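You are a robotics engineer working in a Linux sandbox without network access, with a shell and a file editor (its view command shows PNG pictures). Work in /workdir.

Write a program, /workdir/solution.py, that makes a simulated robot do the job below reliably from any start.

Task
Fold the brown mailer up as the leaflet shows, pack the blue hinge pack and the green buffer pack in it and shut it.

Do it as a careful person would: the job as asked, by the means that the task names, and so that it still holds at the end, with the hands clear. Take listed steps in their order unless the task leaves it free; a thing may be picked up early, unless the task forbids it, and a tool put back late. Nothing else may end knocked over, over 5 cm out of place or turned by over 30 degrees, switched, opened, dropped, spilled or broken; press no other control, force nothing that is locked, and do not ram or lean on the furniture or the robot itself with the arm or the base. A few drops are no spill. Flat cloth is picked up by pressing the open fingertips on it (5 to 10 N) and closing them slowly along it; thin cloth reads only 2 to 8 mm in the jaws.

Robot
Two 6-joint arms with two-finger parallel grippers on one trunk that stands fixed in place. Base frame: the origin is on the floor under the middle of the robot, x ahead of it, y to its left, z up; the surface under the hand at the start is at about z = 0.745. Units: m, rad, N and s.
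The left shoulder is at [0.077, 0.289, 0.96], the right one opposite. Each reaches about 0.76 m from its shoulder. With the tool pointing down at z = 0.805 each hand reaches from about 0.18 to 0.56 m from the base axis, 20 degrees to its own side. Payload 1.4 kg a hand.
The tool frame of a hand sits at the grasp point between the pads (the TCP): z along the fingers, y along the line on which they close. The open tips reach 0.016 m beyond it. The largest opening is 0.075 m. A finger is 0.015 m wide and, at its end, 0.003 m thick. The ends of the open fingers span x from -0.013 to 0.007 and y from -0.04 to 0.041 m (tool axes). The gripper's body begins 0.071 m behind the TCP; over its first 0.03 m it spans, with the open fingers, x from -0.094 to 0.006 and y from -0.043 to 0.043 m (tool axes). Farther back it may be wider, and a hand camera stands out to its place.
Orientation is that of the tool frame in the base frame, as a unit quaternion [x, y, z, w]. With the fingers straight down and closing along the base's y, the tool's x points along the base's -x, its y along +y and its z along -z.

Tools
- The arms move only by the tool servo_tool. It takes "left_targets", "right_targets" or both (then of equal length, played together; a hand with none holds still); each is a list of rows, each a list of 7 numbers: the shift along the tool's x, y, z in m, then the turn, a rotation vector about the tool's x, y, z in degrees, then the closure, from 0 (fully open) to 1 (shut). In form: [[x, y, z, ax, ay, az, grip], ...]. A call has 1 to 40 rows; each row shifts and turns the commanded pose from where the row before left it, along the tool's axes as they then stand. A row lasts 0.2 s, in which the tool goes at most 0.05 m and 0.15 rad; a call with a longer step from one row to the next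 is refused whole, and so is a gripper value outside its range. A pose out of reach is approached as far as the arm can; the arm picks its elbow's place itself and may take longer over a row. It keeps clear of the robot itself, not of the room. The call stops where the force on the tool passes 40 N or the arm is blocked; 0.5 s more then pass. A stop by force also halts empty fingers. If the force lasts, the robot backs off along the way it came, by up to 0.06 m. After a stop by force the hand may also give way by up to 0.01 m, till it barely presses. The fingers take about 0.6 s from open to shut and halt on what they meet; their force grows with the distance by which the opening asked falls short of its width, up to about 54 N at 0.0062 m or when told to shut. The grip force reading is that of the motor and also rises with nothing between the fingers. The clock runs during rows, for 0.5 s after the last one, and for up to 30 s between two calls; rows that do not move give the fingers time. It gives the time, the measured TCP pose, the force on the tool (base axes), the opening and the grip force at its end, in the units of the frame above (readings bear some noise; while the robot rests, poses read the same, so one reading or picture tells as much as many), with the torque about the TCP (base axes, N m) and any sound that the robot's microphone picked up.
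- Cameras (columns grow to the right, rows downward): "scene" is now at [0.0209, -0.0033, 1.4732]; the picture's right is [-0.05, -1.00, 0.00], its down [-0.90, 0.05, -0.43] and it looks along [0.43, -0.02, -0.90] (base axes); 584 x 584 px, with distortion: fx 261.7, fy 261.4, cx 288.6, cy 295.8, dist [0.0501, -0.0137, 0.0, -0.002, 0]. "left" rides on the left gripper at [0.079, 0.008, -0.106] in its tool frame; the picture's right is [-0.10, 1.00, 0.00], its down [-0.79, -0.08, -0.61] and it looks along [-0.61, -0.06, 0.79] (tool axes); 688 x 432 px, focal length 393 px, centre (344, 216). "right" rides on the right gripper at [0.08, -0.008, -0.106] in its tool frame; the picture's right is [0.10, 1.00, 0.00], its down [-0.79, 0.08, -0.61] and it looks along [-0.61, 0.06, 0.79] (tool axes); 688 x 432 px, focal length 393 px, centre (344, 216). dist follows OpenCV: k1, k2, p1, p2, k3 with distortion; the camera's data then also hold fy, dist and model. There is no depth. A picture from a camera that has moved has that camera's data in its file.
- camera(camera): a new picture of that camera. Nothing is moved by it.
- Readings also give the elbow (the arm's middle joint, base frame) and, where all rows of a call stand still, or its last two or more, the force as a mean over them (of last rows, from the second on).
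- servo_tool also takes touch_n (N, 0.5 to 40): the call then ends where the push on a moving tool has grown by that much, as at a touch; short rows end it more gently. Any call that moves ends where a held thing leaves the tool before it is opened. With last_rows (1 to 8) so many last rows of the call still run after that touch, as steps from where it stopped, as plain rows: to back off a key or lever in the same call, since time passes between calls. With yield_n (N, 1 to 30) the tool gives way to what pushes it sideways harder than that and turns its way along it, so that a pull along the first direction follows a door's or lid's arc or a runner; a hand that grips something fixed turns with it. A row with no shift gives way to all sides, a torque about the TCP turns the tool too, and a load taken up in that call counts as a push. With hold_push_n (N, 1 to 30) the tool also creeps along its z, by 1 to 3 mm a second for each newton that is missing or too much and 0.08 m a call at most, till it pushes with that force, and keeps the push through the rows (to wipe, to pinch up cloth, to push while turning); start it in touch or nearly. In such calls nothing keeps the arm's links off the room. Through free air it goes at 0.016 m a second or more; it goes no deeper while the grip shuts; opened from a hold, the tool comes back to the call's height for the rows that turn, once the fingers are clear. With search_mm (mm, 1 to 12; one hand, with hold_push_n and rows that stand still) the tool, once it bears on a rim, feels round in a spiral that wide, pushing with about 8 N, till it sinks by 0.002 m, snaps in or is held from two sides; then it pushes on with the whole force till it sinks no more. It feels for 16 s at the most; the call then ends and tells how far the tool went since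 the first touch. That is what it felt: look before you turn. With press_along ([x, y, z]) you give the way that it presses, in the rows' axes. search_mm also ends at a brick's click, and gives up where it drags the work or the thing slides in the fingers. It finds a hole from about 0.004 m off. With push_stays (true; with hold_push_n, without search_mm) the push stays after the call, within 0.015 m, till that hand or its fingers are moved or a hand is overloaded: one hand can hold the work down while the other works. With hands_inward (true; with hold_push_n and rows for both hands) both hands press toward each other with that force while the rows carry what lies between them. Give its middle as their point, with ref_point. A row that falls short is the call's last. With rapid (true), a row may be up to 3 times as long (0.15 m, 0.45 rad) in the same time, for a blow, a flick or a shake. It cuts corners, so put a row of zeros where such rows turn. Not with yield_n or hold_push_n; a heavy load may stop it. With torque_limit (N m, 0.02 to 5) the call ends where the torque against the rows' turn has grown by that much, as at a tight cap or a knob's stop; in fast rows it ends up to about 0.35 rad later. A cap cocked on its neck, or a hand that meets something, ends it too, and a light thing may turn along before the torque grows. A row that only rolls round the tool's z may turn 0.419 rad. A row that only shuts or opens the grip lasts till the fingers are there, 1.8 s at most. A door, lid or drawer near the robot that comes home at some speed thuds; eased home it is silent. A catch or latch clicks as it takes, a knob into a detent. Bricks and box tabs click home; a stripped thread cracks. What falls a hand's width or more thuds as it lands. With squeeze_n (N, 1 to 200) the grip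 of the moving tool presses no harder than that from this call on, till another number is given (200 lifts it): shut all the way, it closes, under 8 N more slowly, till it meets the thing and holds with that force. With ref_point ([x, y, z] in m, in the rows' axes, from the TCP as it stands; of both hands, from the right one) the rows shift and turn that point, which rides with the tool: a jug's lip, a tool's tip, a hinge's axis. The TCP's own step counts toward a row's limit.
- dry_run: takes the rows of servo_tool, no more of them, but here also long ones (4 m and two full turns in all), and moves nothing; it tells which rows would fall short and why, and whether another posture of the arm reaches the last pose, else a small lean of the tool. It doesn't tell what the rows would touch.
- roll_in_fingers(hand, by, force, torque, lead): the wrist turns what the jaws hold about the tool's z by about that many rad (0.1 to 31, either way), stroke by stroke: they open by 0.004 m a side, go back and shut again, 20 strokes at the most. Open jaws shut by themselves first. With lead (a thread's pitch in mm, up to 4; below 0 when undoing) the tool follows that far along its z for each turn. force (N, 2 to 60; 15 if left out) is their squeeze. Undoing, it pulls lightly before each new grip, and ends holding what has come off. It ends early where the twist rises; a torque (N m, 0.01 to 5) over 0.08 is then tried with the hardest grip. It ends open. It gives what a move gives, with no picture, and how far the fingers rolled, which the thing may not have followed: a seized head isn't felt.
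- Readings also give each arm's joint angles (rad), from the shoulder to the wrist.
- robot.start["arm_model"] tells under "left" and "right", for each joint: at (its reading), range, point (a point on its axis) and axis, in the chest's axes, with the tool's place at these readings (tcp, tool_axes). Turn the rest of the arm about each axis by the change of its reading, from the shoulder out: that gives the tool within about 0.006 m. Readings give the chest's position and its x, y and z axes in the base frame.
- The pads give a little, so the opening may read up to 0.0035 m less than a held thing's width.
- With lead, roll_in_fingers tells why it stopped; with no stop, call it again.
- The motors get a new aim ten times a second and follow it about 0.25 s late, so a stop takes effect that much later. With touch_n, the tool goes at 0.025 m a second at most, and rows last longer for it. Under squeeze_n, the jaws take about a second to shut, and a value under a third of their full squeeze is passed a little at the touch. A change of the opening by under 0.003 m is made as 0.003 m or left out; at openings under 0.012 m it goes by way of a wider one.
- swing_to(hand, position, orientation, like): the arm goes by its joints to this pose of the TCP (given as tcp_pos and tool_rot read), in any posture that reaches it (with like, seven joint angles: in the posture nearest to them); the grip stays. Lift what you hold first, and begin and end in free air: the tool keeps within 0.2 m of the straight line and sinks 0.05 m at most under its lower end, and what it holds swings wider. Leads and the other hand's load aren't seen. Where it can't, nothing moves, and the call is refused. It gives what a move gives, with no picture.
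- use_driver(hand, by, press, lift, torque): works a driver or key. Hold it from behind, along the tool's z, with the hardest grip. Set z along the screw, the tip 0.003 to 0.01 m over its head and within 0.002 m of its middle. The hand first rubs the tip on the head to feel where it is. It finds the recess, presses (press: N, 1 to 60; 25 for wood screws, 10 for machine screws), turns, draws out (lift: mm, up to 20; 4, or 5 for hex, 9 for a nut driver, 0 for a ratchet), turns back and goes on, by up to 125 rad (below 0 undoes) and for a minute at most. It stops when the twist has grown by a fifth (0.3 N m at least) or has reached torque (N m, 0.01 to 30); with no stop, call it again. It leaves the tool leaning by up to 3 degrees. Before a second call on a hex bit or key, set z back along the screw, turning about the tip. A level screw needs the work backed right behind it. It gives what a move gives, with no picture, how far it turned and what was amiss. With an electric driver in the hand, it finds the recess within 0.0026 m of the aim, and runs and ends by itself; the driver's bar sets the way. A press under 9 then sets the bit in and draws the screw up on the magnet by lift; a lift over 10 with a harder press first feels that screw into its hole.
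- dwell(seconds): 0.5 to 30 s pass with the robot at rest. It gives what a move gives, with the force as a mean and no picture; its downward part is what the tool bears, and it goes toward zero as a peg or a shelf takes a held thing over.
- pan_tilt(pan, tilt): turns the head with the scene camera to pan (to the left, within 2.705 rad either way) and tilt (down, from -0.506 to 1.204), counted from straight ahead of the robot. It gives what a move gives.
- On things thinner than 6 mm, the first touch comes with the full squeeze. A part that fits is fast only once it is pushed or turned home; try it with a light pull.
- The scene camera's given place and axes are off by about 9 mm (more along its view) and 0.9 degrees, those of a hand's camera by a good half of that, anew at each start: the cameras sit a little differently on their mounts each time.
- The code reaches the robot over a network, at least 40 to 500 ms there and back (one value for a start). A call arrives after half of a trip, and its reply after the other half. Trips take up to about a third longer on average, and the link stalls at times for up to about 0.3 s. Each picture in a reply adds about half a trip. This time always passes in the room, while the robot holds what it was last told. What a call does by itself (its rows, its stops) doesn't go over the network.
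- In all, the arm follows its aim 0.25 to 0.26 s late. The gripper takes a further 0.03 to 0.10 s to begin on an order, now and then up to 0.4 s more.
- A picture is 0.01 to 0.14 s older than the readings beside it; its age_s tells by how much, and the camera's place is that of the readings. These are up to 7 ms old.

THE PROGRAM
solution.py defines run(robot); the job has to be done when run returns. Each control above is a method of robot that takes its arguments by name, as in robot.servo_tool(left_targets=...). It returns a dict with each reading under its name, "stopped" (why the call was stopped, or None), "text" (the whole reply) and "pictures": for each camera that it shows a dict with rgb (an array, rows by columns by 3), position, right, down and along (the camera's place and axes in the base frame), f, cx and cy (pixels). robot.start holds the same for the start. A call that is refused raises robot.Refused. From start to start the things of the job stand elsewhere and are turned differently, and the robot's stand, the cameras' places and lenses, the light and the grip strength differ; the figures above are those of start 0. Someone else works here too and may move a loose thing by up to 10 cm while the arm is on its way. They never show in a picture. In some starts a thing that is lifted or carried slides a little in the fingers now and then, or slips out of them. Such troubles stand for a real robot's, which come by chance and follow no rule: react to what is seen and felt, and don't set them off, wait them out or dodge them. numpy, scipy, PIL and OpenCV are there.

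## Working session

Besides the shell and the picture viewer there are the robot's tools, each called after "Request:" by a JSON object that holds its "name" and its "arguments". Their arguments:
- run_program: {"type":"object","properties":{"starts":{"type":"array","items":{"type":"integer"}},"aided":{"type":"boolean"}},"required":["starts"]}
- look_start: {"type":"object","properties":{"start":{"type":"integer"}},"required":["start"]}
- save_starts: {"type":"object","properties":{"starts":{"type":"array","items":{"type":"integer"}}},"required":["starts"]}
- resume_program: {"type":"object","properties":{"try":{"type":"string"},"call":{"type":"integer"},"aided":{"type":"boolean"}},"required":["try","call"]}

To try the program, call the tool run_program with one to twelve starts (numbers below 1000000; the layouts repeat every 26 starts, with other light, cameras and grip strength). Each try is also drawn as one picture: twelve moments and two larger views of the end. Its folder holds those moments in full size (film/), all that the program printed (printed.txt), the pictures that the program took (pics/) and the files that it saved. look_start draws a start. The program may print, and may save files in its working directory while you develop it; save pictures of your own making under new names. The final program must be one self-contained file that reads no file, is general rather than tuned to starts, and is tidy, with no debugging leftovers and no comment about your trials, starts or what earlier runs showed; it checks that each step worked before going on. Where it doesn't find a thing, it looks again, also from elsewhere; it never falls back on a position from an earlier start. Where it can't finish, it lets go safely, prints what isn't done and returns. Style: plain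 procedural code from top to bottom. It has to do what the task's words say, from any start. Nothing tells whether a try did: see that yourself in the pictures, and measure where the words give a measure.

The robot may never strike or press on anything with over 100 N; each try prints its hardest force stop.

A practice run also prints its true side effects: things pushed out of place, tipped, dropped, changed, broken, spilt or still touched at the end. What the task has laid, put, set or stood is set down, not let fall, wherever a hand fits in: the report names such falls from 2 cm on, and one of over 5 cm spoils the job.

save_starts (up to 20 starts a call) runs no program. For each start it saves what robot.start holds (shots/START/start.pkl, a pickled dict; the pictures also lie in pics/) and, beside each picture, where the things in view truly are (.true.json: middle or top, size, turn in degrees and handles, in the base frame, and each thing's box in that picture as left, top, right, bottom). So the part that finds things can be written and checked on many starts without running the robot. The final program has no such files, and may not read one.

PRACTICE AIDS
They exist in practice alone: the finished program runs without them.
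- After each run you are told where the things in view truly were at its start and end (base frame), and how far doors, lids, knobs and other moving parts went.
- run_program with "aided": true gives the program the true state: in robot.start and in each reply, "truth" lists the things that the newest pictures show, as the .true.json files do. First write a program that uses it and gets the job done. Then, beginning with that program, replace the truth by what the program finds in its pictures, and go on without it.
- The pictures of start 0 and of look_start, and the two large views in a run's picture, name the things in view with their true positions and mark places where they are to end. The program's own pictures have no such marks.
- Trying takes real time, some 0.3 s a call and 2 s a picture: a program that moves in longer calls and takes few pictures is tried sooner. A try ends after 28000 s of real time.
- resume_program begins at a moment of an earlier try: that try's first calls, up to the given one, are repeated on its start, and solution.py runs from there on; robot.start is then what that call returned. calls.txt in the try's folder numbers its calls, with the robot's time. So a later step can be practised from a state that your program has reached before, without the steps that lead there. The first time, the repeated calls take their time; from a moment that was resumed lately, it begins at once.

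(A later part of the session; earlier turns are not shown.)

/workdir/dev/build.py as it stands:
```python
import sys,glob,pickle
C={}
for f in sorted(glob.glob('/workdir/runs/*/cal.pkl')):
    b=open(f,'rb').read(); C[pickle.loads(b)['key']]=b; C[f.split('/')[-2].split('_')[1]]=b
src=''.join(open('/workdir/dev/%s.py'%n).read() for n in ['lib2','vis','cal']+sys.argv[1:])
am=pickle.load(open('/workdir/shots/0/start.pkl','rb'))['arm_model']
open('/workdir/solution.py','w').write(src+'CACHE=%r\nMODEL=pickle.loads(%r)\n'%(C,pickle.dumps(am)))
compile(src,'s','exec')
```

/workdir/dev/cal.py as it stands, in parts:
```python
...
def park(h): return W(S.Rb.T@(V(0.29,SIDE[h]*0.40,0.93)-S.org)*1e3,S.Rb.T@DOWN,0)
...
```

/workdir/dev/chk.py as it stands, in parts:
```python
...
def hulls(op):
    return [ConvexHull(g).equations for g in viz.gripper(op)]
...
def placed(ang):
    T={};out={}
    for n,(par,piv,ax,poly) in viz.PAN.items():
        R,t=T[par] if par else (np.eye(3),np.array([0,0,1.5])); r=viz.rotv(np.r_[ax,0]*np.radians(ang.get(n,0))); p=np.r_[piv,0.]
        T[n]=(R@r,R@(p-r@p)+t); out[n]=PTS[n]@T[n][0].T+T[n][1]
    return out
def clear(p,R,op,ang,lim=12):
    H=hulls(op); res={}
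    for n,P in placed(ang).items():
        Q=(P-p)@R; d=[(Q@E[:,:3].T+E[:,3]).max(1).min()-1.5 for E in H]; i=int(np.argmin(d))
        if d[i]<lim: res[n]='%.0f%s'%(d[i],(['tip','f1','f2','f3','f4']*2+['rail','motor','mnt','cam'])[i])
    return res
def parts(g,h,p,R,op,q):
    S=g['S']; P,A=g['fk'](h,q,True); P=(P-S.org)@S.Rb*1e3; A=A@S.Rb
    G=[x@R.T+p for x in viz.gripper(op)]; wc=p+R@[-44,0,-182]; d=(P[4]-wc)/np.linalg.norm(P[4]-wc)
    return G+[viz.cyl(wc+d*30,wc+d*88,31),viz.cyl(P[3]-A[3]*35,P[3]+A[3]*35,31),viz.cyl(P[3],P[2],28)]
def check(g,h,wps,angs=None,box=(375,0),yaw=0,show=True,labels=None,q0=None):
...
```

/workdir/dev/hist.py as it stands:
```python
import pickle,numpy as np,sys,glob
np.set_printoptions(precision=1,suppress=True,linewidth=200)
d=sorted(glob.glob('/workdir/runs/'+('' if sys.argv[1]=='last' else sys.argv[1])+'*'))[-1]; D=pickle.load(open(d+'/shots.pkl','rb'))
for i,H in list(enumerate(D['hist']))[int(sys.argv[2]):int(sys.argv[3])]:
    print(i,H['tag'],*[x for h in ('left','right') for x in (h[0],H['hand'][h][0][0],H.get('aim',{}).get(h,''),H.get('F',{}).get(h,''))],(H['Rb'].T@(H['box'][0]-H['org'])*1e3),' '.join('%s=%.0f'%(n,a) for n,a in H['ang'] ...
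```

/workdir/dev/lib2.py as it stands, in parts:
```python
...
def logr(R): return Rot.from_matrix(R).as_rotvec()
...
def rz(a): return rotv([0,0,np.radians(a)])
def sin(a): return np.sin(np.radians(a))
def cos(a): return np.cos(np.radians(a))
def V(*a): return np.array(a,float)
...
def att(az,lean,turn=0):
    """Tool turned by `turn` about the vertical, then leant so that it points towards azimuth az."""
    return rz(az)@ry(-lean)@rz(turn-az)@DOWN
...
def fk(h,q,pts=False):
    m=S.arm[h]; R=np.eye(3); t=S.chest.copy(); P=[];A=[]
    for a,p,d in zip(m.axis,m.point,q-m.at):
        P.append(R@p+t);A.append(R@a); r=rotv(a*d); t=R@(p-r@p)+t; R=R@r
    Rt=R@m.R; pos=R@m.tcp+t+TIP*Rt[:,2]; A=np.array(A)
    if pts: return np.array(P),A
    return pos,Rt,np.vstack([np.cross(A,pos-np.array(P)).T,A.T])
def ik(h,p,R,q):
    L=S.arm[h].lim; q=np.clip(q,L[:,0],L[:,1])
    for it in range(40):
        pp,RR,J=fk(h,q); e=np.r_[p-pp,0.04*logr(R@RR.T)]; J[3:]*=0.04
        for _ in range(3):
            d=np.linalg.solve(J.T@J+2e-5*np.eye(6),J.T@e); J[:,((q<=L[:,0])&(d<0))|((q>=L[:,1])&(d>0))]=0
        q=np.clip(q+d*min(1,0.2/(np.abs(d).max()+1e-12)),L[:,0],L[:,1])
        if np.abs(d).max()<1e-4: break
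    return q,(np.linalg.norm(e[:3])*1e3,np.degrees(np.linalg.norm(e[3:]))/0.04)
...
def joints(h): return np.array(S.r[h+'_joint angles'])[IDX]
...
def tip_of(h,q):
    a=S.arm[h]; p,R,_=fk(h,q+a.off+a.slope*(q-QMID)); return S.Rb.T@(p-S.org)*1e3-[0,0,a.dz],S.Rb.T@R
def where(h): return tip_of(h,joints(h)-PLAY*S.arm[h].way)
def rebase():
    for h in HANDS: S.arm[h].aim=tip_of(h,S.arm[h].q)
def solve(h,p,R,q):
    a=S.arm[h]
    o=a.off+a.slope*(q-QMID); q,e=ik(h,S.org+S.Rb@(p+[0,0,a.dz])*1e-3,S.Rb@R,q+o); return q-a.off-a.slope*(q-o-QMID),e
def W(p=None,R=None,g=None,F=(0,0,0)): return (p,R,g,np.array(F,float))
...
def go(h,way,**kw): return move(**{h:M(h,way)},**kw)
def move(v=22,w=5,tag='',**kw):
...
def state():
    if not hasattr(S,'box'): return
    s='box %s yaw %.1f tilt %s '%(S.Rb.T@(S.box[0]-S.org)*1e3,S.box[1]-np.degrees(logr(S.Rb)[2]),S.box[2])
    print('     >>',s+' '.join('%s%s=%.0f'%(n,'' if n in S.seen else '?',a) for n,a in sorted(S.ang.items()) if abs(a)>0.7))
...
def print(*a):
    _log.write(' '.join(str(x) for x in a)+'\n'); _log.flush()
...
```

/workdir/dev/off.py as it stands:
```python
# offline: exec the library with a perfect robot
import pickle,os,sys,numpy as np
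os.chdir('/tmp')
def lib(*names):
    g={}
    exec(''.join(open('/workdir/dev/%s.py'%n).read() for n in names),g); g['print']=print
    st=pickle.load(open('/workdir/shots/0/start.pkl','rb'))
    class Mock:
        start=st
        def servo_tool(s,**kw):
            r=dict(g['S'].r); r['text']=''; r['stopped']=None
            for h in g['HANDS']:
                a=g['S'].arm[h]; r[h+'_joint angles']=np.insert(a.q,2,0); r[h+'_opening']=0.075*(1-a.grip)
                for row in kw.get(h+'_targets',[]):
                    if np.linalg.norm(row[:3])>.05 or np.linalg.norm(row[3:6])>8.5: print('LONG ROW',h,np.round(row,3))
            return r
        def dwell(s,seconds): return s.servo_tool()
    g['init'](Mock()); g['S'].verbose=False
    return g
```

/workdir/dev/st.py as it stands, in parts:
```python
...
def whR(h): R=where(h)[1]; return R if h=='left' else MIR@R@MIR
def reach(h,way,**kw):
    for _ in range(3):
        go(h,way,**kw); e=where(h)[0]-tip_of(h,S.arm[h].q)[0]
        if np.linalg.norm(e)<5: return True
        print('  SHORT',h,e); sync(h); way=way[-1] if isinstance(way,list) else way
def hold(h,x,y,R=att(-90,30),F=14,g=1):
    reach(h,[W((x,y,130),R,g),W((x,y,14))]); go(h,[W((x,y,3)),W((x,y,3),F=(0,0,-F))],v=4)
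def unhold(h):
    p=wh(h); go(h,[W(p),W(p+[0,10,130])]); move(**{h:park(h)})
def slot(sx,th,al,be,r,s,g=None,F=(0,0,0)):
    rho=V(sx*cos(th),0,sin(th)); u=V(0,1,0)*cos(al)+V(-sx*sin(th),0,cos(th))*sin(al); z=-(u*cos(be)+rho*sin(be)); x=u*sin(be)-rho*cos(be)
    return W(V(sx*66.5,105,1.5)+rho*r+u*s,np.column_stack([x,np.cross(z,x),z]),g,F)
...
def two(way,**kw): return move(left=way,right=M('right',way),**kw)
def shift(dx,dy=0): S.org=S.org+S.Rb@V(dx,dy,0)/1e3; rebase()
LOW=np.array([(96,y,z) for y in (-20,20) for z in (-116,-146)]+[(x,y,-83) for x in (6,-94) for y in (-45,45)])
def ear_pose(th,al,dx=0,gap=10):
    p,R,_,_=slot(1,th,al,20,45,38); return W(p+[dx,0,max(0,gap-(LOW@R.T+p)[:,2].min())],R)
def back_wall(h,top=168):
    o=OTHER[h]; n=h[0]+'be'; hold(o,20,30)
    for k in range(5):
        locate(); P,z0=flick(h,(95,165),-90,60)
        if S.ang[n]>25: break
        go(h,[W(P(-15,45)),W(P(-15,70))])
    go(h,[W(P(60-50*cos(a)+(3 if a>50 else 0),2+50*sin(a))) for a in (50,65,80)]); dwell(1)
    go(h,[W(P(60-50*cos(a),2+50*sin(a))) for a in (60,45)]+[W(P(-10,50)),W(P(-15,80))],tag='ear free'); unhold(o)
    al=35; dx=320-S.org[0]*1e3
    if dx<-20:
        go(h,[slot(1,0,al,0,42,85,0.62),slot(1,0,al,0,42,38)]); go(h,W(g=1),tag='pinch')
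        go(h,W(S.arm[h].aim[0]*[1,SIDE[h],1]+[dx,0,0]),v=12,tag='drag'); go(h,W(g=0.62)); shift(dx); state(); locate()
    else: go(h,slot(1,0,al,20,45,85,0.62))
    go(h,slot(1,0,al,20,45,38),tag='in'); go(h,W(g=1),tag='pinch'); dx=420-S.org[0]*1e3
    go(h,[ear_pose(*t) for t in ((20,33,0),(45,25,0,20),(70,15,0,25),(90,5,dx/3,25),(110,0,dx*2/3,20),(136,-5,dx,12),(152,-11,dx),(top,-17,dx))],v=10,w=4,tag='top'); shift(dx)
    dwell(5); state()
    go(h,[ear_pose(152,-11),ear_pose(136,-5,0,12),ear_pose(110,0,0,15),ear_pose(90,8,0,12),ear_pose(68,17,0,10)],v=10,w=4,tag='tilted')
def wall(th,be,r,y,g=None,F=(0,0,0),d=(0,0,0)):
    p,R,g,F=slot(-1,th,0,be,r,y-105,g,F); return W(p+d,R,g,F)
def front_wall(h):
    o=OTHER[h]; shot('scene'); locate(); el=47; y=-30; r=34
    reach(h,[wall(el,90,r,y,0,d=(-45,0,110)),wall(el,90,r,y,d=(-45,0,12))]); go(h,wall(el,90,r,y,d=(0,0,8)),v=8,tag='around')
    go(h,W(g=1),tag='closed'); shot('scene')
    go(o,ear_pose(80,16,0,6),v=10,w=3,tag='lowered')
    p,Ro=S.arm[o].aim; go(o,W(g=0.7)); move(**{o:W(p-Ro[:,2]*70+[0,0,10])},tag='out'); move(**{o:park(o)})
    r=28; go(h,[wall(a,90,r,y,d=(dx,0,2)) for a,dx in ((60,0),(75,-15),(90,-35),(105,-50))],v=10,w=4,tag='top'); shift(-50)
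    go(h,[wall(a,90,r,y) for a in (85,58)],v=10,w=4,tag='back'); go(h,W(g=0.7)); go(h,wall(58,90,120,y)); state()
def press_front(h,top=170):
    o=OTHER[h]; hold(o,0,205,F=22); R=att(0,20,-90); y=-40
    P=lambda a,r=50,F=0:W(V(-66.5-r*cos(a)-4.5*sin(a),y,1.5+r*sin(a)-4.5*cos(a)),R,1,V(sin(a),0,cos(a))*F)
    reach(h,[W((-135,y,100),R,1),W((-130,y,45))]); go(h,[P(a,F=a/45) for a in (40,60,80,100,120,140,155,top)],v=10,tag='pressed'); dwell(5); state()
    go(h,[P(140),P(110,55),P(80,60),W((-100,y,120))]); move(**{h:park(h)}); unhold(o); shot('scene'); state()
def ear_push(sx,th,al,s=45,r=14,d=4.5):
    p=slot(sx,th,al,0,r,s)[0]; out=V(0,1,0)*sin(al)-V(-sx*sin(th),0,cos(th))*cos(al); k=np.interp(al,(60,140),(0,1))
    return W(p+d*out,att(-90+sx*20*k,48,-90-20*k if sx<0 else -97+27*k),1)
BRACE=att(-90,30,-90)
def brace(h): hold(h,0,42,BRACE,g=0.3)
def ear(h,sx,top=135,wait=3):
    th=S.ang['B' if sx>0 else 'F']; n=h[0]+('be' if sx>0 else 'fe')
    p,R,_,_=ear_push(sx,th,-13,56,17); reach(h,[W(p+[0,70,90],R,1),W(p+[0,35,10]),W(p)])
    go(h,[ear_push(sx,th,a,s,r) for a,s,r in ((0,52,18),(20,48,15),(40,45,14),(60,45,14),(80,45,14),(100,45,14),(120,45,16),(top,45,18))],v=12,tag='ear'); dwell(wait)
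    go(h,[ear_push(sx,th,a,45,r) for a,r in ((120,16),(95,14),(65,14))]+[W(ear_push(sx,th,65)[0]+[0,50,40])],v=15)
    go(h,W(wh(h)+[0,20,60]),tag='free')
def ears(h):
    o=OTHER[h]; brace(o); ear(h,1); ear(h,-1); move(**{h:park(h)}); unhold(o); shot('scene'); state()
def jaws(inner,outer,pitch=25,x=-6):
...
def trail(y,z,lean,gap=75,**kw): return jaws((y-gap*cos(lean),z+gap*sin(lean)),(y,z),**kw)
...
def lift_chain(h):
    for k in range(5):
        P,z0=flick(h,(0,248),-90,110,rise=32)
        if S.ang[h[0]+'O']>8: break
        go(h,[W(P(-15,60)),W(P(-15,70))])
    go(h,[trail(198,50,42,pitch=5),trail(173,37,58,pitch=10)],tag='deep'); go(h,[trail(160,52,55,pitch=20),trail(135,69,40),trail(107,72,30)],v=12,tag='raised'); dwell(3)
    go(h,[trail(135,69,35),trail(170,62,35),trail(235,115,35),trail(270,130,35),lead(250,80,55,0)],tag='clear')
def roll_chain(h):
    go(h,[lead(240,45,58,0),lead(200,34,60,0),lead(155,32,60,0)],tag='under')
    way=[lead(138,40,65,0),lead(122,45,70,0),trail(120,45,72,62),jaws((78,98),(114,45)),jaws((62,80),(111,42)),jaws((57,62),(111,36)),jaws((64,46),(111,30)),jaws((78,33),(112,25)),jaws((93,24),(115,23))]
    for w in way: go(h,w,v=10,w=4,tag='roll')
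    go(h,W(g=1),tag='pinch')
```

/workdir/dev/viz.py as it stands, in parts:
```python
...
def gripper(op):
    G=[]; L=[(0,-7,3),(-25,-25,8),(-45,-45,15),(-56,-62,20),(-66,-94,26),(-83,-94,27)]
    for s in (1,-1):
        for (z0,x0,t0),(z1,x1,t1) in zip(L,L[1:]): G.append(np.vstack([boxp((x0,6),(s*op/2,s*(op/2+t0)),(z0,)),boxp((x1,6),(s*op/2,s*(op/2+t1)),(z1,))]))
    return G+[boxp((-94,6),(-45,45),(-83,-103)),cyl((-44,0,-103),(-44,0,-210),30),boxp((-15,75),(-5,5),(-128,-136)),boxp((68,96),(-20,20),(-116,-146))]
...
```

```bash
cd /workdir; python3 dev/hist.py last 36 42 | cut -c1-175;  python3 dev/hist.py last 67 74 | cut -c1-175; python3 dev/viz.py last 21 72 73; grep -n -i "short" runs/030_start2/printed.txt | head
```

```text
36  l [ 25.3 462.4 196.2] [ -9.5 464.3 185.2] [-0.8, -0.4, 0.1] r [-129.1   31.4  106.3] [-130.1   30.   103.3] [0.5, 1.9, -0.3] [14.   4.1  0. ] F=49 rbe=-6 lbe=6 B=75
37  l [  2.1 204.5  24.8] [  0. 205.  14.] [1.0, -0.1, 0.3] r [-143.5   28.5  107.1] [-144.1   25.9  103.3] [-0.4, 0.5, -0.5] [0. 0. 0.] F=49 rbe=-6 lbe=6 B=75
38  l [ -5.9 205.9   9. ] [  0. 205.  14.] [-0.4, 0.2, 0.1] r [-143.5   28.5  107.1] [-144.1   25.9  103.3] [0.2, 1.0, -0.9] [0. 0. 0.] F=49 rbe=-6 lbe=6 B=75
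39  l [  0.9 206.1  13.5] [  0. 205.  14.] [-1.7, 0.1, 0.4] r [-143.5   28.5  107.1] [-144.1   25.9  103.3] [0.2, 0.6, -0.4] [0. 0. 0.] F=49 rbe=-6 lbe=6 B=75
40  l [  0.2 207.5   0.2] [  0. 205.   3.] [-0.7, 1.5, 25.7] r [-143.5   28.5  107.1] [-144.1   25.9  103.3] [0.7, 1.2, -1.1] [0. 0. 1.] F=49 rbe=-6 lbe=6 B=75
41  l [ -0.6 207.8  -0.1] [  0. 205.   3.] [0.2, 0.2, 24.7] r [-132.1   38.5   44.4] [-130.   40.   45.] [-0.8, -0.2, 0.6] [0. 0. 1.] F=49 rbe=-6 lbe=6 B=75
67 shot l [-15.  458.2 183.6] [-15.5 460.6 185.2] [-0.7, -0.4, -0.8] r [-206.1 -315.8  184.8] [-206.1 -316.4  185.2] [-0.9, 0.2, -0.7] [ 16.3 -13.3   0. ] lfe=2 rfe=-9 F=85 rb
68  l [ 2.3 38.9 14.2] [ 0. 42. 14.] [1.2, 0.5, 1.0] r [-172.1 -333.7  185. ] [-172.2 -334.1  185.2] [-0.7, 0.0, 0.4] [0. 0. 0.] lfe=2 rfe=-9 F=85 rbe=-6 lbe=72 B=74
69  l [ 0.6 43.2  4.4] [ 0. 42.  3.] [0.7, 0.2, 17.2] r [-172.1 -333.7  185. ] [-172.2 -334.1  185.2] [-1.2, -0.3, -1.3] [0. 0. 0.] lfe=2 rfe=-9 F=85 rbe=-6 lbe=72 B=74
70  l [-0.2 42.6  4.4] [ 0. 42.  3.] [-0.2, 0.4, 15.6] r [  88.3 -166.8   11.2] [  87.5 -158.6   13.2] [2.7, -3.8, -1.1] [0. 0. 0.] lfe=2 rfe=-9 F=85 rbe=-6 lbe=72 B=73
71  l [ 0.6 43.5  4.3] [ 0. 42.  3.] [0.1, 0.6, 16.7] r [  87.8 -165.5   12.7] [  87.5 -158.6   13.2] [2.8, -4.7, -2.0] [ 1.  -0.1  0. ] lfe=2 rfe=-9 F=85 rbe=-5 lbe=72 B=74
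72  l [ 1.  42.4  4.9] [ 0. 42.  3.] [0.2, 0.4, 17.5] r [  88.9 -164.1   12.9] [  87.5 -158.6   13.2] [2.0, -6.5, -1.2] [2.1 0.8 0. ] lfe=2 rfe=-9 F=85 rbe=-3 lbe=72 B=74
73 ear l [ 1.1 42.6  4.8] [ 0. 42.  3.] [-0.1, -0.4, 18.0] r [ 35.7 -51.4  51.4] [ 37.8 -76.4  28.4] [1.4, -0.1, -0.1] [3.2 1.7 0. ] lfe=2 rfe=-9 F=85 rbe=55 lbe=72 B=62
```

View /tmp/m.png

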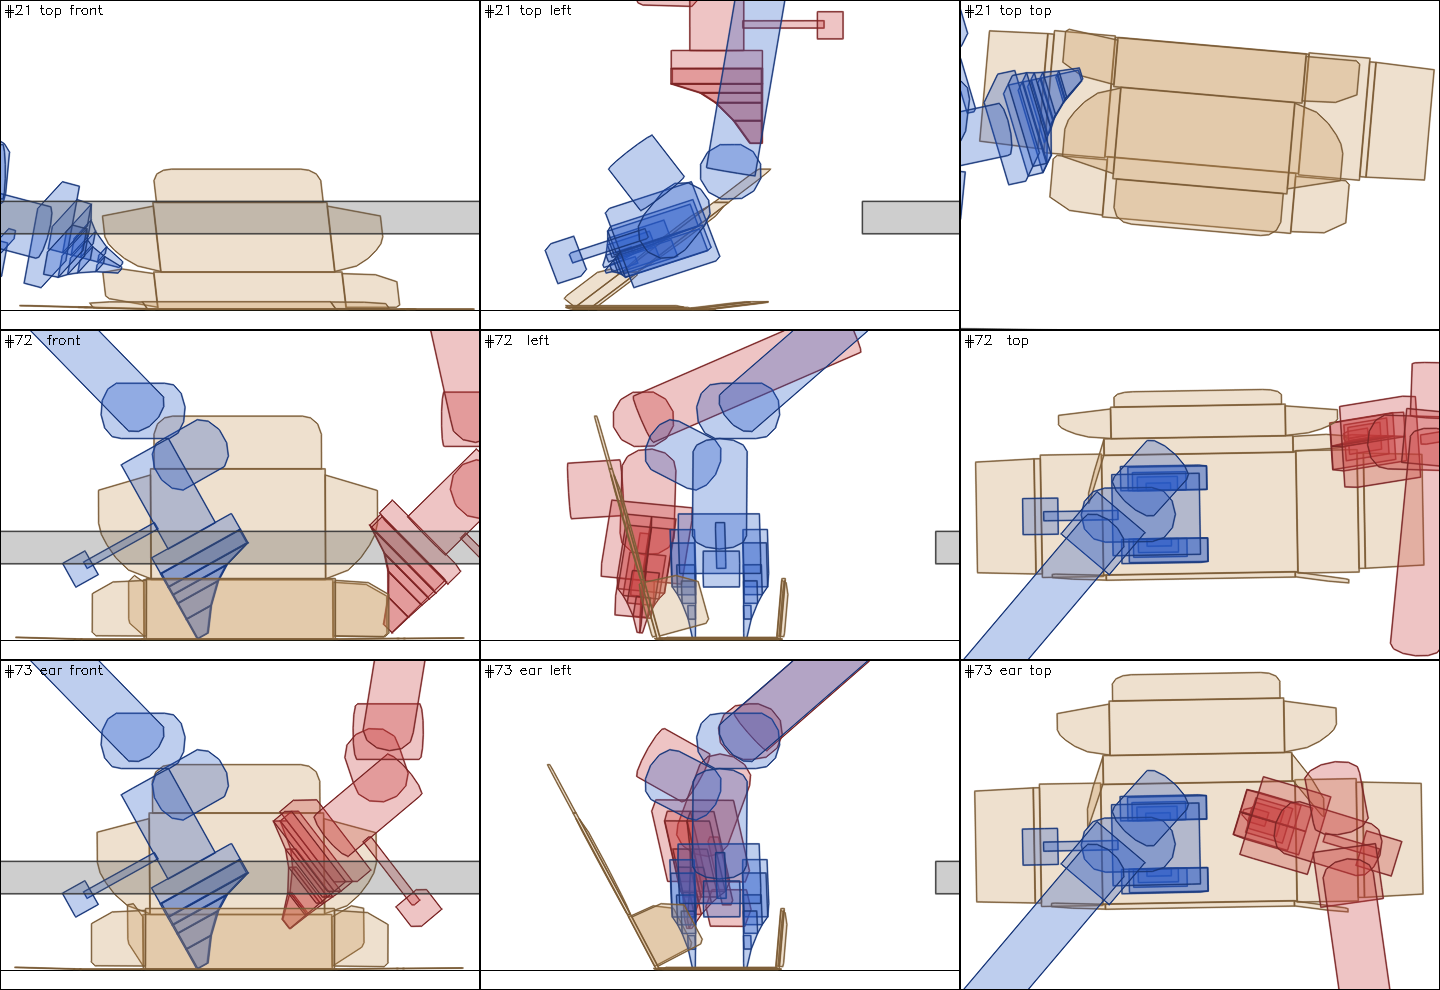

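```bash
cd /workdir/dev; cat > plan.py <<'E'
import sys; sys.path.insert(0,'/workdir/dev')
import numpy as np, off, viz, chk, itertools
PN=['tip','f1','f2','f3','f4']*2+['rail','motor','mnt','cam']
def cloud(angs):
    P=[];N=[]
    for a in angs:
        for n,p in chk.placed(a).items(): P.append(p[::2]); N+=[n]*len(p[::2])
    return np.vstack(P),np.array(N)
def gaps(p,R,H,P):
    Q=(P-p)@R; k=(Q[:,2]<25)&(np.abs(Q[:,1])<95)&(np.abs(Q[:,0])<125); Q=Q[k]
    D=np.array([(Q@E[:,:3].T+E[:,3]).max(1) for E in H])-1.5
    return D,k
def score(p,R,H,G,P,N,work,free=('tip','f1')):
    D,k=gaps(p,R,H,P); n=N[k]; w=np.isin(n,work)
    for i,x in enumerate(PN):
        if x in free: D[i,w]=99
        if x=='tip': D[i]=99
        if x=='f1': D[i]+=6
    i,j=np.unravel_index(D.argmin(),D.shape); best=(D[i,j],n[j]+':'+PN[i])
    B=np.vstack(G[2:5]+G[7:])@R.T+p; z=(B[:,2]-np.where(np.abs(B[:,1])>255,21,3)).min()
    return min(best,(z,'table'))
def search(g,steps,grid,boxes,op=0,top=3,maxturn=35):
    """steps: (label,p,angs,work). Best smooth orientation path."""
    S=g['S']; H=chk.hulls(op); G=viz.gripper(op); Rs=[g['att'](*o) for o in grid]; T=[]
    for lab,p,angs,work in steps:
        P,N=cloud(angs); row=[]
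        for R in Rs:
            s=score(p,R,H,G,P,N,work)
            if s[0]>-2:
                for b in boxes:
                    S.org=np.array([*b,745])/1e3; S.Rb=np.eye(3); q,e=g['solve']('left',p,R,g['QMID'].copy())
                    if e[0]>1 or e[1]>1.5: s=(-9,'ik'); break
            row.append(s)
        T.append(row)
    Q=np.array([g['Rot'].from_matrix(R).as_quat() for R in Rs]); A=np.degrees(2*np.arccos(np.clip(np.abs(Q@Q.T),0,1)))
    C=np.array([[np.maximum(0,14-s[0])**2 for s in row] for row in T]); V=C[0]; back=[]
    for c in C[1:]:
        M=V[:,None]+np.where(A<maxturn,A*0.3,1e6); back.append(M.argmin(0)); V=M.min(0)+c
    i=V.argmin(); path=[i]
    for b in back[::-1]: i=b[i]; path.append(i)
    for (lab,p,_,_),row,i in zip(steps,T,path[::-1]): print(lab,p.round(),grid[i],'%.0f %s'%row[i],'| best',[(grid[j],round(row[j][0])) for j in np.argsort([-r[0] for r in row])[:top]])
E
python3 - <<'E'
s=open('/workdir/dev/lib2.py').read()
s=s.replace("def ik(h,p,R,q):\n    L=S.arm[h].lim;","def ik(h,p,R,q,o=0):\n    L=S.arm[h].lim+np.c_[o*np.ones(6)];").replace("S.Rb@R,q+o); return","S.Rb@R,q+o,o); return")
open('/workdir/dev/lib2.py','w').write(s)
E
cat > /tmp/a.py <<'E'
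import sys; sys.path.insert(0,'/workdir/dev')
import off,plan,numpy as np,itertools
g=off.lib('lib2','vis','cal','st'); globals().update({k:v for k,v in g.items() if not k.startswith('__')})
sx=int(sys.argv[1]); n='lbe' if sx>0 else 'lfe'; o='lfe' if sx>0 else 'lbe'; oa=int(sys.argv[2])
path=((-18,56,18),(0,50,16),(25,47,14),(50,45,14),(75,45,14),(100,45,14),(125,45,16))
steps=[(a,ear_push(sx,78,a,s,r)[0],[{'B':t,'F':t,n:max(a-(t-78)*0,0),o:oa} for t in ((78,) if a>0 else (72,84))],[n]) for a,s,r in path]
grid=list(itertools.product(range(-135,-14,15),(30,40,50,60),range(-120,41,20)))
plan.search(g,steps,grid,[(370,-90),(370,130)],top=2)
E
(python3 /tmp/a.py 1 75 > /tmp/o1 & python3 /tmp/a.py -1 0 > /tmp/o2; wait); cat /tmp/o1 /tmp/o2
```

```text
-18 [ 91. 157.  15.] (-90, 50, 0) 14 lbe:f2 | best [((-105, 50, -40), 18), ((-90, 50, -20), 15)]
0 [ 74. 155.  16.] (-90, 50, 0) 14 lbe:f2 | best [((-30, 50, 20), 15), ((-45, 50, 20), 14)]
25 [ 54. 149.  18.] (-90, 50, 0) 12 lbe:f2 | best [((-30, 50, 20), 15), ((-30, 50, -20), 15)]
50 [ 39. 137.  22.] (-90, 50, 0) 15 lbe:f2 | best [((-45, 60, 20), 16), ((-60, 60, 0), 15)]
75 [ 28. 121.  24.] (-75, 50, 20) 18 lbe:f2 | best [((-75, 50, 20), 18), ((-60, 50, 20), 17)]
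100 [ 25. 102.  25.] (-60, 50, 40) 13 lfe:f2 | best [((-60, 60, 20), 16), ((-90, 50, -100), 16)]
125 [31. 83. 25.] (-60, 50, 40) 9 lfe:f2 | best [((-30, 40, -40), 18), ((-30, 40, -60), 16)]
-18 [-91. 157.  15.] (-75, 50, -20) 13 table | best [((-30, 50, 40), 24), ((-30, 50, 20), 23)]
0 [-74. 155.  16.] (-75, 50, -20) 14 lfe:f2 | best [((-135, 50, -80), 14), ((-75, 50, -20), 14)]
25 [-54. 149.  18.] (-75, 50, -20) 13 lfe:f2 | best [((-45, 60, 20), 19), ((-30, 60, 40), 19)]
50 [-39. 137.  22.] (-75, 50, -20) 15 lfe:f2 | best [((-45, 60, 20), 22), ((-30, 60, 40), 21)]
75 [-28. 121.  24.] (-75, 50, -20) 19 lfe:f2 | best [((-75, 50, 20), 21), ((-75, 50, 0), 20)]
100 [-25. 102.  25.] (-75, 50, -20) 21 lfe:f2 | best [((-75, 50, -20), 21), ((-75, 50, -40), 18)]
125 [-31.  83.  25.] (-75, 60, -20) 14 lfe:f2 | best [((-135, 40, -100), 19), ((-120, 40, -80), 18)]
```

```bash
cd /workdir/dev; python3 - <<'E'
s=open('st.py').read()
a=s.index("def reach"); b=s.index("def hold")
s=s[:a]+'''def reach(h,way,**kw): go(h,way,**kw)
def stow(h):
    move(**{h:park(h)}); a=S.arm[h]; p,R=where(h); p0,R0=tip_of(h,a.q); e=np.linalg.norm(p-p0),np.degrees(np.linalg.norm(logr(R@R0.T)))
    if e[0]>5 or e[1]>1.5:
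        print('  RESYNC',h,np.array(e)); a.q=joints(h); a.cmd=fk(h,a.q+LAG*a.way-SAG)[:2]; a.aim=where(h); move(**{h:park(h)})
'''+s[b:]
s=s.replace("move(**{h:park(h)})\ndef slot","stow(h)\ndef slot").replace("move(**{o:park(o)})","stow(o)").replace("move(**{h:park(h)}); unhold(o)","stow(h); unhold(o)")
s=s.replace("def shift(dx,dy=0): S.org=S.org+S.Rb@V(dx,dy,0)/1e3; rebase()","def shift(dx,dy=0,yaw=0): S.org=S.org+S.Rb@V(dx,dy,0)/1e3; S.Rb=S.Rb@rz(yaw); rebase()\ndef carried(w,k,dx,yaw): return W(rz(k*yaw)@w[0]+[k*dx,0,0],rz(k*yaw)@w[1])")
s=s.replace("top=168):","top=148):").replace("(136,-5,dx,12),(152,-11,dx),(top,-17,dx))]","(130,-8,dx,22),(top,-18,dx,22))]").replace("dwell(5); state()\n    go(h,[ear_pose(152,-11),ear_pose(136,-5,0,12),ear_pose(110,0,0,15),ear_pose(90,8,0,12),ear_pose(68,17,0,10)]","dwell(28); state()\n    go(h,[ear_pose(130,-8,0,22),ear_pose(110,0,0,20),ear_pose(90,5,0,20),ear_pose(75,12,0,15),ear_pose(58,20,0,10)]")
s=s.replace("go(o,ear_pose(80,16,0,6)","go(o,ear_pose(74,16,0,6)")
s=s.replace("r=28; go(h,[wall(a,90,r,y,d=(dx,0,2)) for a,dx in ((60,0),(75,-15),(90,-35),(105,-50))],v=10,w=4,tag='top'); shift(-50)",
 "r=30; dx=375-S.org[0]*1e3; yaw=-np.degrees(logr(S.Rb)[2]); go(h,[carried(wall(a,90,r,y,d=(0,0,2)),k,dx,yaw*SIDE[h]) for a,k in ((60,0),(75,.3),(90,.7),(105,1))],v=10,w=4,tag='top'); shift(dx,0,yaw)")
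s=s.replace("def press_front(h,top=170)","def press_front(h,top=146)").replace("(40,60,80,100,120,140,155,top)],v=10,tag='pressed'); dwell(5)","(30,45,60,80,100,120,135,top)],v=10,tag='pressed'); dwell(10)").replace("[P(140),P(110,55)","[P(130),P(110,55)")
a=s.index("def ear_push"); b=s.index("BRACE=")
s=s[:a]+'''def ear_push(sx,th,al,s=45,r=14,d=4.5):
    p=slot(sx,th,al,0,r,s)[0]; out=V(0,1,0)*sin(al)-V(-sx*sin(th),0,cos(th))*cos(al); k=np.interp(al,(50,110),(0,1))
    return W(p+d*out,att(-75,50,-20-25*k) if sx<0 else att(-90+30*k,50,45*k),1)
'''+s[b:]
s=s.replace("ear_push(sx,th,-13,56,17)","ear_push(sx,th,-20,56,18)").replace("((0,52,18),(20,48,15)","((0,50,16),(20,47,14)").replace("ear(h,1); ear(h,-1);","ear(h,-1); ear(h,1);")
open('st.py','w').write(s)
E
cat > /tmp/a.py <<'E'
import sys; sys.path.insert(0,'/workdir/dev')
import off,chk,numpy as np
g=off.lib('lib2','vis','cal','st'); globals().update({k:v for k,v in g.items() if not k.startswith('__')})
path=((-20,56,18),(20,47,14),(60,45,14),(80,45,14),(100,45,14),(120,45,16),(135,45,18))
for sx,n in ((-1,'lfe'),(1,'lbe')):
  chk.check(g,'left',[ear_push(sx,78,a,s,r) for a,s,r in path],[{'B':80,'F':78,'lfe':72,n:max(a,0)} for a,_,_ in path],box=(370,130),labels=[p[0] for p in path])
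E
python3 /tmp/a.py; cd ..; python3 dev/build.py st e12
```

```text
-20 [-93. 156.  14.] err 0 0 q [-28.  29. 137.  29.  42. -54.] z fing 10 body 34 plate 21 {'lfe': '0f1'}
20 [-58. 151.  18.] err 0 0 q [-23.  31. 131.  28.  41. -48.] z fing 13 body 37 plate 33 {'lfe': '-4tip', 'lO': '7tip'}
60 [-33. 131.  23.] err 0 0 q [-18.  30. 129.  24.  40. -43.] z fing 18 body 39 plate 56 {'lfe': '-2tip', 'lO': '10tip', 'lW': '10f3'}
80 [-27. 117.  24.] err 0 0 q [-14.  28. 131.  20.  40. -46.] z fing 19 body 34 plate 68 {'lfe': '-1tip', 'lO': '10tip', 'lW': '6f3'}
100 [-25. 102.  25.] err 0 0 q [-10.  26. 134.  15.  40. -48.] z fing 19 body 30 plate 76 {'base': '10tip', 'lfe': '-0tip', 'lO': '10tip', 'lW': '8f3'}
120 [-30.  86.  26.] err 0 0 q [ -7.  23. 137.  10.  41. -48.] z fing 21 body 29 plate 76 {'base': '11tip', 'Lid': '11f3', 'lfe': '0tip', 'lW': '11f3'}
135 [-36.  76.  26.] err 0 0 q [ -5.  22. 140.   6.  41. -45.] z fing 21 body 30 plate 70 {'F': '8f4', 'lfe': '-1tip'}
-20 [ 93. 156.  14.] err 0 0 q [-16.  67.  64.  67.  42. -24.] z fing 12 body 33 plate 172 {'lbe': '10f1'}
20 [ 58. 151.  18.] err 0 0 q [-16.  59.  80.  59.  43. -24.] z fing 15 body 37 plate 172 {'lbe': '-2tip', 'lO': '9tip'}
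60 [ 33. 131.  23.] err 0 0 q [-16.  50.  97.  45.  41. -14.] z fing 20 body 39 plate 136 {'lbe': '-1tip'}
80 [ 27. 117.  24.] err 0 0 q [-16.  43. 112.  26.  40.   6.] z fing 21 body 34 plate 112 {'lbe': '0tip'}
100 [ 25. 102.  25.] err 0 0 q [-15.  37. 126.   4.  41.  28.] z fing 21 body 29 plate 100 {'lbe': '0tip'}
120 [30. 86. 26.] err 0 0 q [-12.  35. 132.  -8.  43.  42.] z fing 22 body 27 plate 101 {'lfe': '7f2', 'lbe': '0tip'}
135 [36. 76. 26.] err 0 0 q [-10.  36. 132.  -9.  44.  44.] z fing 23 body 28 plate 107 {'lfe': '7f4', 'lbe': '1tip', 'lW': '8rail'}
```

```bash
cd /workdir; sed -i 's/dx=375-S.org/dx=385-S.org/' dev/st.py; python3 dev/build.py st e12; cat > dev/l.sh <<'E'
#!/bin/bash
# compact log: each move line joined with its state line
n=$(ls -d /workdir/runs/* | tail -1 | sed 's/.*runs.\([0-9]*\)_.*/\1/')
for d in /workdir/runs/${R:-$n}_*; do echo "== $d"; python3 - $d/log.txt "$@" <<'P'
import sys,re
L=open(sys.argv[1]).read().split('\n'); out=[]; last={}
for l in L:
    if l.startswith('     >>'):
        head,_,_=l.partition(' tilt '); m=re.match(r'.*box (\[.*\]) yaw (\S+) tilt (\S+) ?(.*)',l)
        cur=dict(x.replace('?','').split('=') for x in m[4].split()); cur['box']=' '.join('%.0f'%float(x) for x in m[1][1:-1].split()+[m[2],m[3]])
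        ch=' '.join('%s=%s'%(k,cur.get(k,'0')) for k in sorted(set(cur)|set(last)) if cur.get(k,'0')!=last.get(k,'0') and (k=='box' or abs(float(cur.get(k,0))-float(last.get(k,0)))>1.5))
        for k in set(cur)|set(last):
            if k=='box' or abs(float(cur.get(k,0))-float(last.get(k,0)))>1.5: last[k]=cur.get(k,'0')
        if ch and out: out[-1]+=' | '+ch
    elif l:
        l=re.sub(r'-?\d+\.\d*',lambda m:'%.0f'%float(m[0]),l) if l.startswith('#') else l
        out.append(re.sub(r'\s+',' ',l).replace('[ ','[').replace(' ]',']').replace(',','').replace('-0 ','0 '))
pat=sys.argv[2] if len(sys.argv)>2 else ''
i=next((i for i,l in enumerate(out) if re.search(pat,l)),0)
print('\n'.join(l[:230] for l in out[i:]))
P
done
E
chmod +x dev/l.sh
```

```text
(no output)
```

Request:
{"name": "run_program", "arguments": {"starts": [2], "aided": true}}

```text
start 2: the program ran to its end; ended at 305 s after 108 calls; force stops 1, the hardest at 40 N; side effects: none; picture: runs/031_start2/film.png
truly, at the start (base frame, m): brown mailer middle [0.375, -0.025, 0.746], turned -90.0 degrees; blue hinge pack middle [0.44, 0.312, 0.755], turned 83.0 degrees; brown mailer inside top [0.379, -0.025, 0.748], turned -90.0 degrees; green buffer pack middle [0.389, -0.379, 0.754], turned -79.0 degrees; brown mailer left front ear middle [0.276, 0.11, 0.746], turned to -0.0 degrees (shut 90.0, open 0.0); brown mailer right front ear middle [0.276, -0.16, 0.746], turned to -0.0 degrees (shut 90.0, open 0.0); brown mailer front wall middle [0.275, -0.025, 0.746], turned to 0.0 degrees (shut 90.0, open 0.0); brown mailer left outer wall middle [0.375, 0.117, 0.746], turned to 0.0 degrees (shut 90.0, open 0.0); brown mailer right outer wall middle [0.375, -0.167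, 0.746], turned to 0.0 degrees (shut 90.0, open 0.0); brown mailer right wall top middle [0.375, -0.205, 0.746], turned to 0.0 degrees (shut 90.0, open 0.0); brown mailer left wall top middle [0.375, 0.155, 0.746], turned to 0.0 degrees (shut 90.0, open 0.0); brown mailer right inner wall middle [0.375, -0.242, 0.746], turned to 0.0 degrees (shut 90.0, open 0.0); brown mailer left inner wall middle [0.375, 0.192, 0.746], turned to 0.0 degrees (shut 90.0, open 0.0); brown mailer right back ear middle [0.474, -0.16, 0.746], turned to 0.0 degrees (shut 90.0, open 0.0); brown mailer left back ear middle [0.474, 0.11, 0.746], turned to 0.0 degrees (shut 90.0, open 0.0); brown mailer back wall middle [0.476, -0.025, 0.746], turned to -0.0 degrees (shut 90.0, open 0.0)
truly, at the end (base frame, m): brown mailer middle [0.368, -0.047, 0.746], turned -103.0 degrees; blue hinge pack middle [0.439, 0.314, 0.755], turned 83.0 degrees; brown mailer inside top [0.372, -0.048, 0.748], turned -103.0 degrees; green buffer pack middle [0.389, -0.379, 0.754], turned -79.0 degrees; brown mailer back wall middle [0.442, -0.064, 0.779], turned to 73.3 degrees (shut 90.0, open 0.0); brown mailer right outer wall middle [0.336, -0.186, 0.747], turned to 0.0 degrees (shut 90.0, open 0.0); brown mailer front wall middle [0.294, -0.03, 0.779], turned to 74.3 degrees (shut 90.0, open 0.0); brown mailer right back ear middle [0.412, -0.196, 0.778], turned to -1.0 degrees (shut 90.0, open 0.0); brown mailer right front ear middle [0.264, -0.162, 0.778], turned to -1.1 degrees (shut 90.0, open 0.0); brown mailer right wall top middle [0.327, -0.222, 0.747], turned to 0.2 degrees (shut 90.0, open 0.0); brown mailer lid middle [0.47, -0.071, 0.874], turned to -0.2 degrees (shut 90.0, open 0.0); brown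 mailer right lid wing middle [0.443, -0.19, 0.875], turned to 0.0 degrees (shut 90.0, open 0.0); brown mailer left back ear middle [0.44, 0.052, 0.786], turned to 73.6 degrees (shut 90.0, open 0.0); brown mailer right inner wall middle [0.319, -0.258, 0.747], turned to 0.1 degrees (shut 90.0, open 0.0); brown mailer left front ear middle [0.347, 0.076, 0.786], turned to 69.9 degrees (shut 90.0, open 0.0); brown mailer left outer wall middle [0.4, 0.092, 0.747], turned to 0.5 degrees (shut 90.0, open 0.0)
truly, parts that move: brown mailer left front ear turns from 90 (shut) to 0 (open) degrees: -0 at the start, -3.2 to 123.7 on the way, 69.9 at the end; brown mailer right front ear turns from 90 (shut) to 0 (open) degrees: -0 at the start, -3.2 to 1.2 on the way, -1.1 at the end; brown mailer front wall turns from 90 (shut) to 0 (open) degrees: 0 at the start, 0 to 136.9 on the way, 74.3 at the end; brown mailer left outer wall turns from 90 (shut) to 0 (open) degrees: 0 at the start, -0.1 to 12.6 on the way, 0.5 at the end; brown mailer right outer wall turns from 90 (shut) to 0 (open) degrees: 0 at the start, 0 to 0.9 on the way, 0 at the end; brown mailer right wall top turns from 90 (shut) to 0 (open) degrees: 0 at the start, 0 to 0.3 on the way, 0.2 at the end; brown mailer left wall top turns from 90 (shut) to 0 (open) degrees: 0 at the start, -0.2 to 14.8 on the way, 11.2 at the end; brown mailer right inner wall turns from 90 (shut) to 0 (open) degrees: 0 at the start, 0 to 0.2 on the way, 0.1 at the end
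```

```bash
cd /workdir; dev/l.sh
```

```text
== /workdir/runs/031_start2
flick left (95 165) z0 0.5 err [0.4 20. -4.] | box=0 0 0 0 0 lbe=40
#12 ear free t=28 l at [96 144 94] err [0 -1 1] 0 F [-2 0 -1] op 75 | lbe=34
#16 pinch t=39 l at [110 136 24] err [1 0 0] 0 F [0 -1 -0] op 2 | box=0 0 1 0 0
#17 drag t=40 l at [47 136 24] err [2 0 1] 0 F [2 0 -2] op 2 | box=-62 1 1 0 0 | box=2 -0 1 0 0
#19 in t=43 l at [114 135 25] err [2 -1 2] 0 F [-4 0 2] op 29 | box=0 0 1 0 0
#20 pinch t=44 l at [114 136 25] err [3 0 2] 1 F [-2 2 0] op 2 | box=-1 0 1 0 0
 IK short top left 6 [132.8 141.1 35.3] [0.3 4.] [7. 38.2 134.4 -29.6 29.5 -116.3]
#21 top t=54 l at [128 134 47] err [-5 -8 12] 6 F [0 2 5] op 2 | B=140 F=5 box=100 -9 6 -1 5 lbe=-12 | B=142 box=3 -9 5 -1 3
#23 tilted t=89 l at [85 140 52] err [6 -1 6] 1 F [-2 0 1] op 2 | B=66 F=1 box=12 -6 8 3 7 lbe=17
#26 around t=97 r at [-91 30 34] err [-2 0 -1] 0 F [-2 -1 1] op 75 | box=0 0 8 0 6
#27 closed t=98 r at [-86 31 38] err [4 1 4] 1 F [0 0 2] op 2 | F=38 box=1 -0 8 0 7 lO=2
#29 lowered t=100 l at [70 143 54] err [1 1 5] 0 F [2 2 3] op 2 | B=81 box=2 -0 10 0 7
#31 out t=102 l at [60 204 89] err [2 -1 2] 0 F [1 -1 -2] op 23 | B=79 box=2 -0 9 0 7 lbe=6
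#33 top t=110 r at [-93 35 37] err [10 1 5] 3 F [-1 -2 2] op 2 | F=98 box=-30 3 4 -4 3
#34 back t=113 r at [-82 32 30] err [0 2 2] 0 F [0 0 -1] op 2 | B=77 F=57 box=2 2 2 -0 1 lO=0 | F=48 box=2 2 0 -0 0
#40 pressed t=128 r at [-40 40 34] err [-12 0 1] 2 F [-6 -2 5] op 0 | F=136 box=0 0 0 0 0 | lfe=-3 rfe=-3 | F=81 lfe=-1 rfe=-1
#50 ear t=167 l at [-32 79 25] err [2 2 1] 1 F [2 0 -1] op 0 | F=76 lfe=124
#53 free t=174 l at [-26 196 127] err [1 -1 3] 1 F [0 0 -1] op 0 | lfe=70
#55 ear t=182 l at [37 77 28] err [0 0 1] 0 F [0 1 0] op 0 | B=74 lbe=130
#58 free t=190 l at [33 196 127] err [0 -1 2] 0 F [-1 0 -1] op 0 | lbe=74
#66 ear t=215 r at [-35 -128 92] err [2 -52 64] 2 F [1 1 0] op 0
#69 free t=224 r at [-27 -300 235] err [2 -47 50] 2 F [0 2 -0] op 0
#71 ear t=230 r at [2 -204 175] err [-36 -128 146] 10 F [1 0 1] op 0
 IK short free right 0 [-4.8 -324.1 278.4] [1.5 15.3] [-32.4 19. 81.7 86.3 42.3 -16.9]
#74 free t=238 r at [-5 -305 218] err [0 19 -60] 10 F [0 1 -1] op 0
 RESYNC right [72. 15.3]
flick left (0 248) z0 0.1 err [1.4 17.8 1.1] | lI=14 lO=13 lT=15
 STOP stopped in row 9 (right hand): the force on the tool passed its limit at 40 N (the readings are from after the stop); the commanded pose is now the measured one
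#88 deep t=271 l at [11 196 50] err [0 0 0] 0 F [0 0 -0] op 74 | box=6 -23 0 -2 0 lI=4 lO=0 lT=11
#89 raised t=274 l at [-2 75 99] err [4 0 8] 1 F [-1 2 -1] op 74
#91 clear t=281 l at [-2 250 86] err [4 0 6] 1 F [1 1 1] op 0 | box=7 -23 0 -2 0
#92 under t=283 l at [-1 153 40] err [5 -2 8] 1 F [-2 2 -0] op 0
#93 roll t=284 l at [-1 137 48] err [5 -1 8] 2 F [-1 1 0] op 0
#94 roll t=285 l at [0 121 54] err [6 -1 9] 2 F [-1 1 0] op 0
#95 roll t=290 l at [-4 110 82] err [2 0 7] 1 F [1 0 0] op 62
#96 roll t=291 l at [0 96 83] err [6 0 11] 2 F [0 1 -1] op 65
#97 roll t=293 l at [0 86 72] err [6 0 10] 2 F [0 0 -2] op 62
#98 roll t=294 l at [-1 84 59] err [5 0 10] 2 F [-1 1 0] op 59
#99 roll t=295 l at [-1 87 48] err [5 0 10] 2 F [-1 0 0] op 49
#100 roll t=296 l at [-1 95 37] err [5 0 8] 1 F [-2 2 1] op 35
#101 roll t=298 l at [-1 103 32] err [5 -1 9] 1 F [-2 2 0] op 22
#102 pinch t=298 l at [5 103 35] err [11 -1 12] 2 F [0 1 0] op 2 | F=74 box=-10 -15 0 -12 0 lfe=76
#104 open t=300 l at [5 103 34] err [11 -1 11] 2 F [-1 1 -0] op 30 | lfe=70
#105 up t=301 l at [-31 103 135] err [4 0 10] 2 F [0 1 -1] op 30
```

```bash
cd /workdir/dev; cat > reh.py <<'E'
# offline rehearsal: runs steps with a perfect robot and reports the least distances (plate, other hand, table) per move call
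import sys; sys.path.insert(0,'/workdir/dev')
import numpy as np, off, chk
from scipy.spatial import cKDTree
def dense(G): return np.vstack([np.vstack([x,(x[:,None]+x[None]).reshape(-1,3)/2]) if len(x)<17 else np.vstack([x,(x[:12]+x[12:])/2,x[:12]*.75+x[12:]*.25,x[:12]*.25+x[12:]*.75]) for x in G])
def rehearse(steps,box,yaw=0,ang={},mods=('lib2','vis','cal','st'),lim=(35,50,8)):
    g=off.lib(*mods); S=g['S']; S.org=np.array([*box,745])/1e3; S.Rb=g['rz'](yaw); g['rebase'](); S.ang=dict(ang); trace=[]
    for n in ('shot','locate','state','record'): g[n]=lambda *a,**k:None
    g['move'](left=g['park']('left'),right=g['park']('right'))
    solve0=g['solve']; move0=g['move']
    def solve(h,p,R,q):
        q,e=solve0(h,p,R,q); trace.append((h,q,e)); return q,e
    def move(**kw):
        trace.clear(); q0={h:S.arm[h].q for h in g['HANDS']}; op={h:75*(1-S.arm[h].grip) for h in g['HANDS']}; g['print']=lambda *a:None; r=move0(**kw); w=[999,999,999,0,0]; at=None
        for h,q,e in trace[::2]+trace[-1:]:
            q0[h]=q; C={k:chk.parts(g,k,*g['tip_of'](k,q0[k]),min(op[k],75*(1-S.arm[k].grip)),q0[k]) for k in g['HANDS']}; A=dense(C[h]); Wd=A@S.Rb.T+S.org*1e3
            d=np.linalg.norm(np.maximum(0,np.c_[Wd[:,0]-160,np.abs(Wd[:,2]-848)-18,np.abs(Wd[:,1])-350]),axis=1).min()
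            hh=cKDTree(dense(C[g['OTHER'][h]])).query(A)[0].min(); z=min(x[:,2].min() for x in C[h][10:])
            w=[min(w[0],d),min(w[1],hh),min(w[2],z),max(w[3],e[0]),max(w[4],e[1])]
        if w[0]<lim[0] or w[1]<lim[1] or w[2]<lim[2] or w[3]>2 or w[4]>3: print(box,sys._getframe(2).f_code.co_name,kw.get('tag',''),h,S.arm[h].aim[0].round(),'plate %.0f hands %.0f table %.0f ik %.0f %.0f'%tuple(w))
        return r
    g['solve']=solve; g['move']=move; exec(steps,g)
E
python3 - <<'E'
s=open('/workdir/dev/st.py').read()
s=s.replace("go(h,[trail(198,50,42,pitch=5),trail(173,37,58,pitch=10)],tag='deep'); go(h,[trail(160,52,55,pitch=20),trail(135,69,40)","go(h,[trail(207,80,40,pitch=5),trail(200,80,56,pitch=10),trail(163,50,56,pitch=15)],tag='deep'); go(h,[trail(135,69,40)")
s=s.replace("dx=385-S.org","dx=405-S.org")
open('/workdir/dev/st.py','w').write(s)
E
cat > /tmp/a.py <<'E'
import sys; sys.path.insert(0,'/workdir/dev')
import reh
for box in ((385,40),(405,130),(405,-130)):
    reh.rehearse("press_front('left'); ears('left'); brace('right'); lift_chain('left'); roll_chain('left')",box,ang=dict(B=77,F=80,lO=20))
E
python3 /tmp/a.py
```

```text
Traceback (most recent call last):
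  File "/tmp/a.py", line 4, in <module>
    reh.rehearse("press_front('left'); ears('left'); brace('right'); lift_chain('left'); roll_chain('left')",box,ang=dict(B=77,F=80,lO=20))
    ~~~~~~~~~~~~^^^^^^^^^^^^^^^^^^^^^^^^^^^^^^^^^^^^^^^^^^^^^^^^^^^^^^^^^^^^^^^^^^^^^^^^^^^^^^^^^^^^^^^^^^^^^^^^^^^^^^^^^^^^^^^^^^^^^^^^^^^
  File "/workdir/dev/reh.py", line 22, in rehearse
    g['solve']=solve; g['move']=move; exec(steps,g)
                                      ~~~~^^^^^^^^^
  File "<string>", line 1, in <module>
  File "<string>", line 374, in press_front
  File "<string>", line 319, in hold
  File "<string>", line 313, in reach
  File "<string>", line 66, in go
  File "/workdir/dev/reh.py", line 16, in move
    q0[h]=q; C={k:chk.parts(g,k,*g['tip_of'](k,q0[k]),min(op[k],75*(1-S.arm[k].grip)),q0[k]) for k in g['HANDS']}; A=dense(C[h]); Wd=A@S.Rb.T+S.org*1e3
                                                                                                                     ~~~~~^^^^^^
  File "/workdir/dev/reh.py", line 5, in dense
    def dense(G): return np.vstack([np.vstack([x,(x[:,None]+x[None]).reshape(-1,3)/2]) if len(x)<17 else np.vstack([x,(x[:12]+x[12:])/2,x[:12]*.75+x[12:]*.25,x[:12]*.25+x[12:]*.75]) for x in G])
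                                                                                                                       ~~~~~~^~~~~~~
ValueError: operands could not be broadcast together with shapes (12,3) (14,3) 
```

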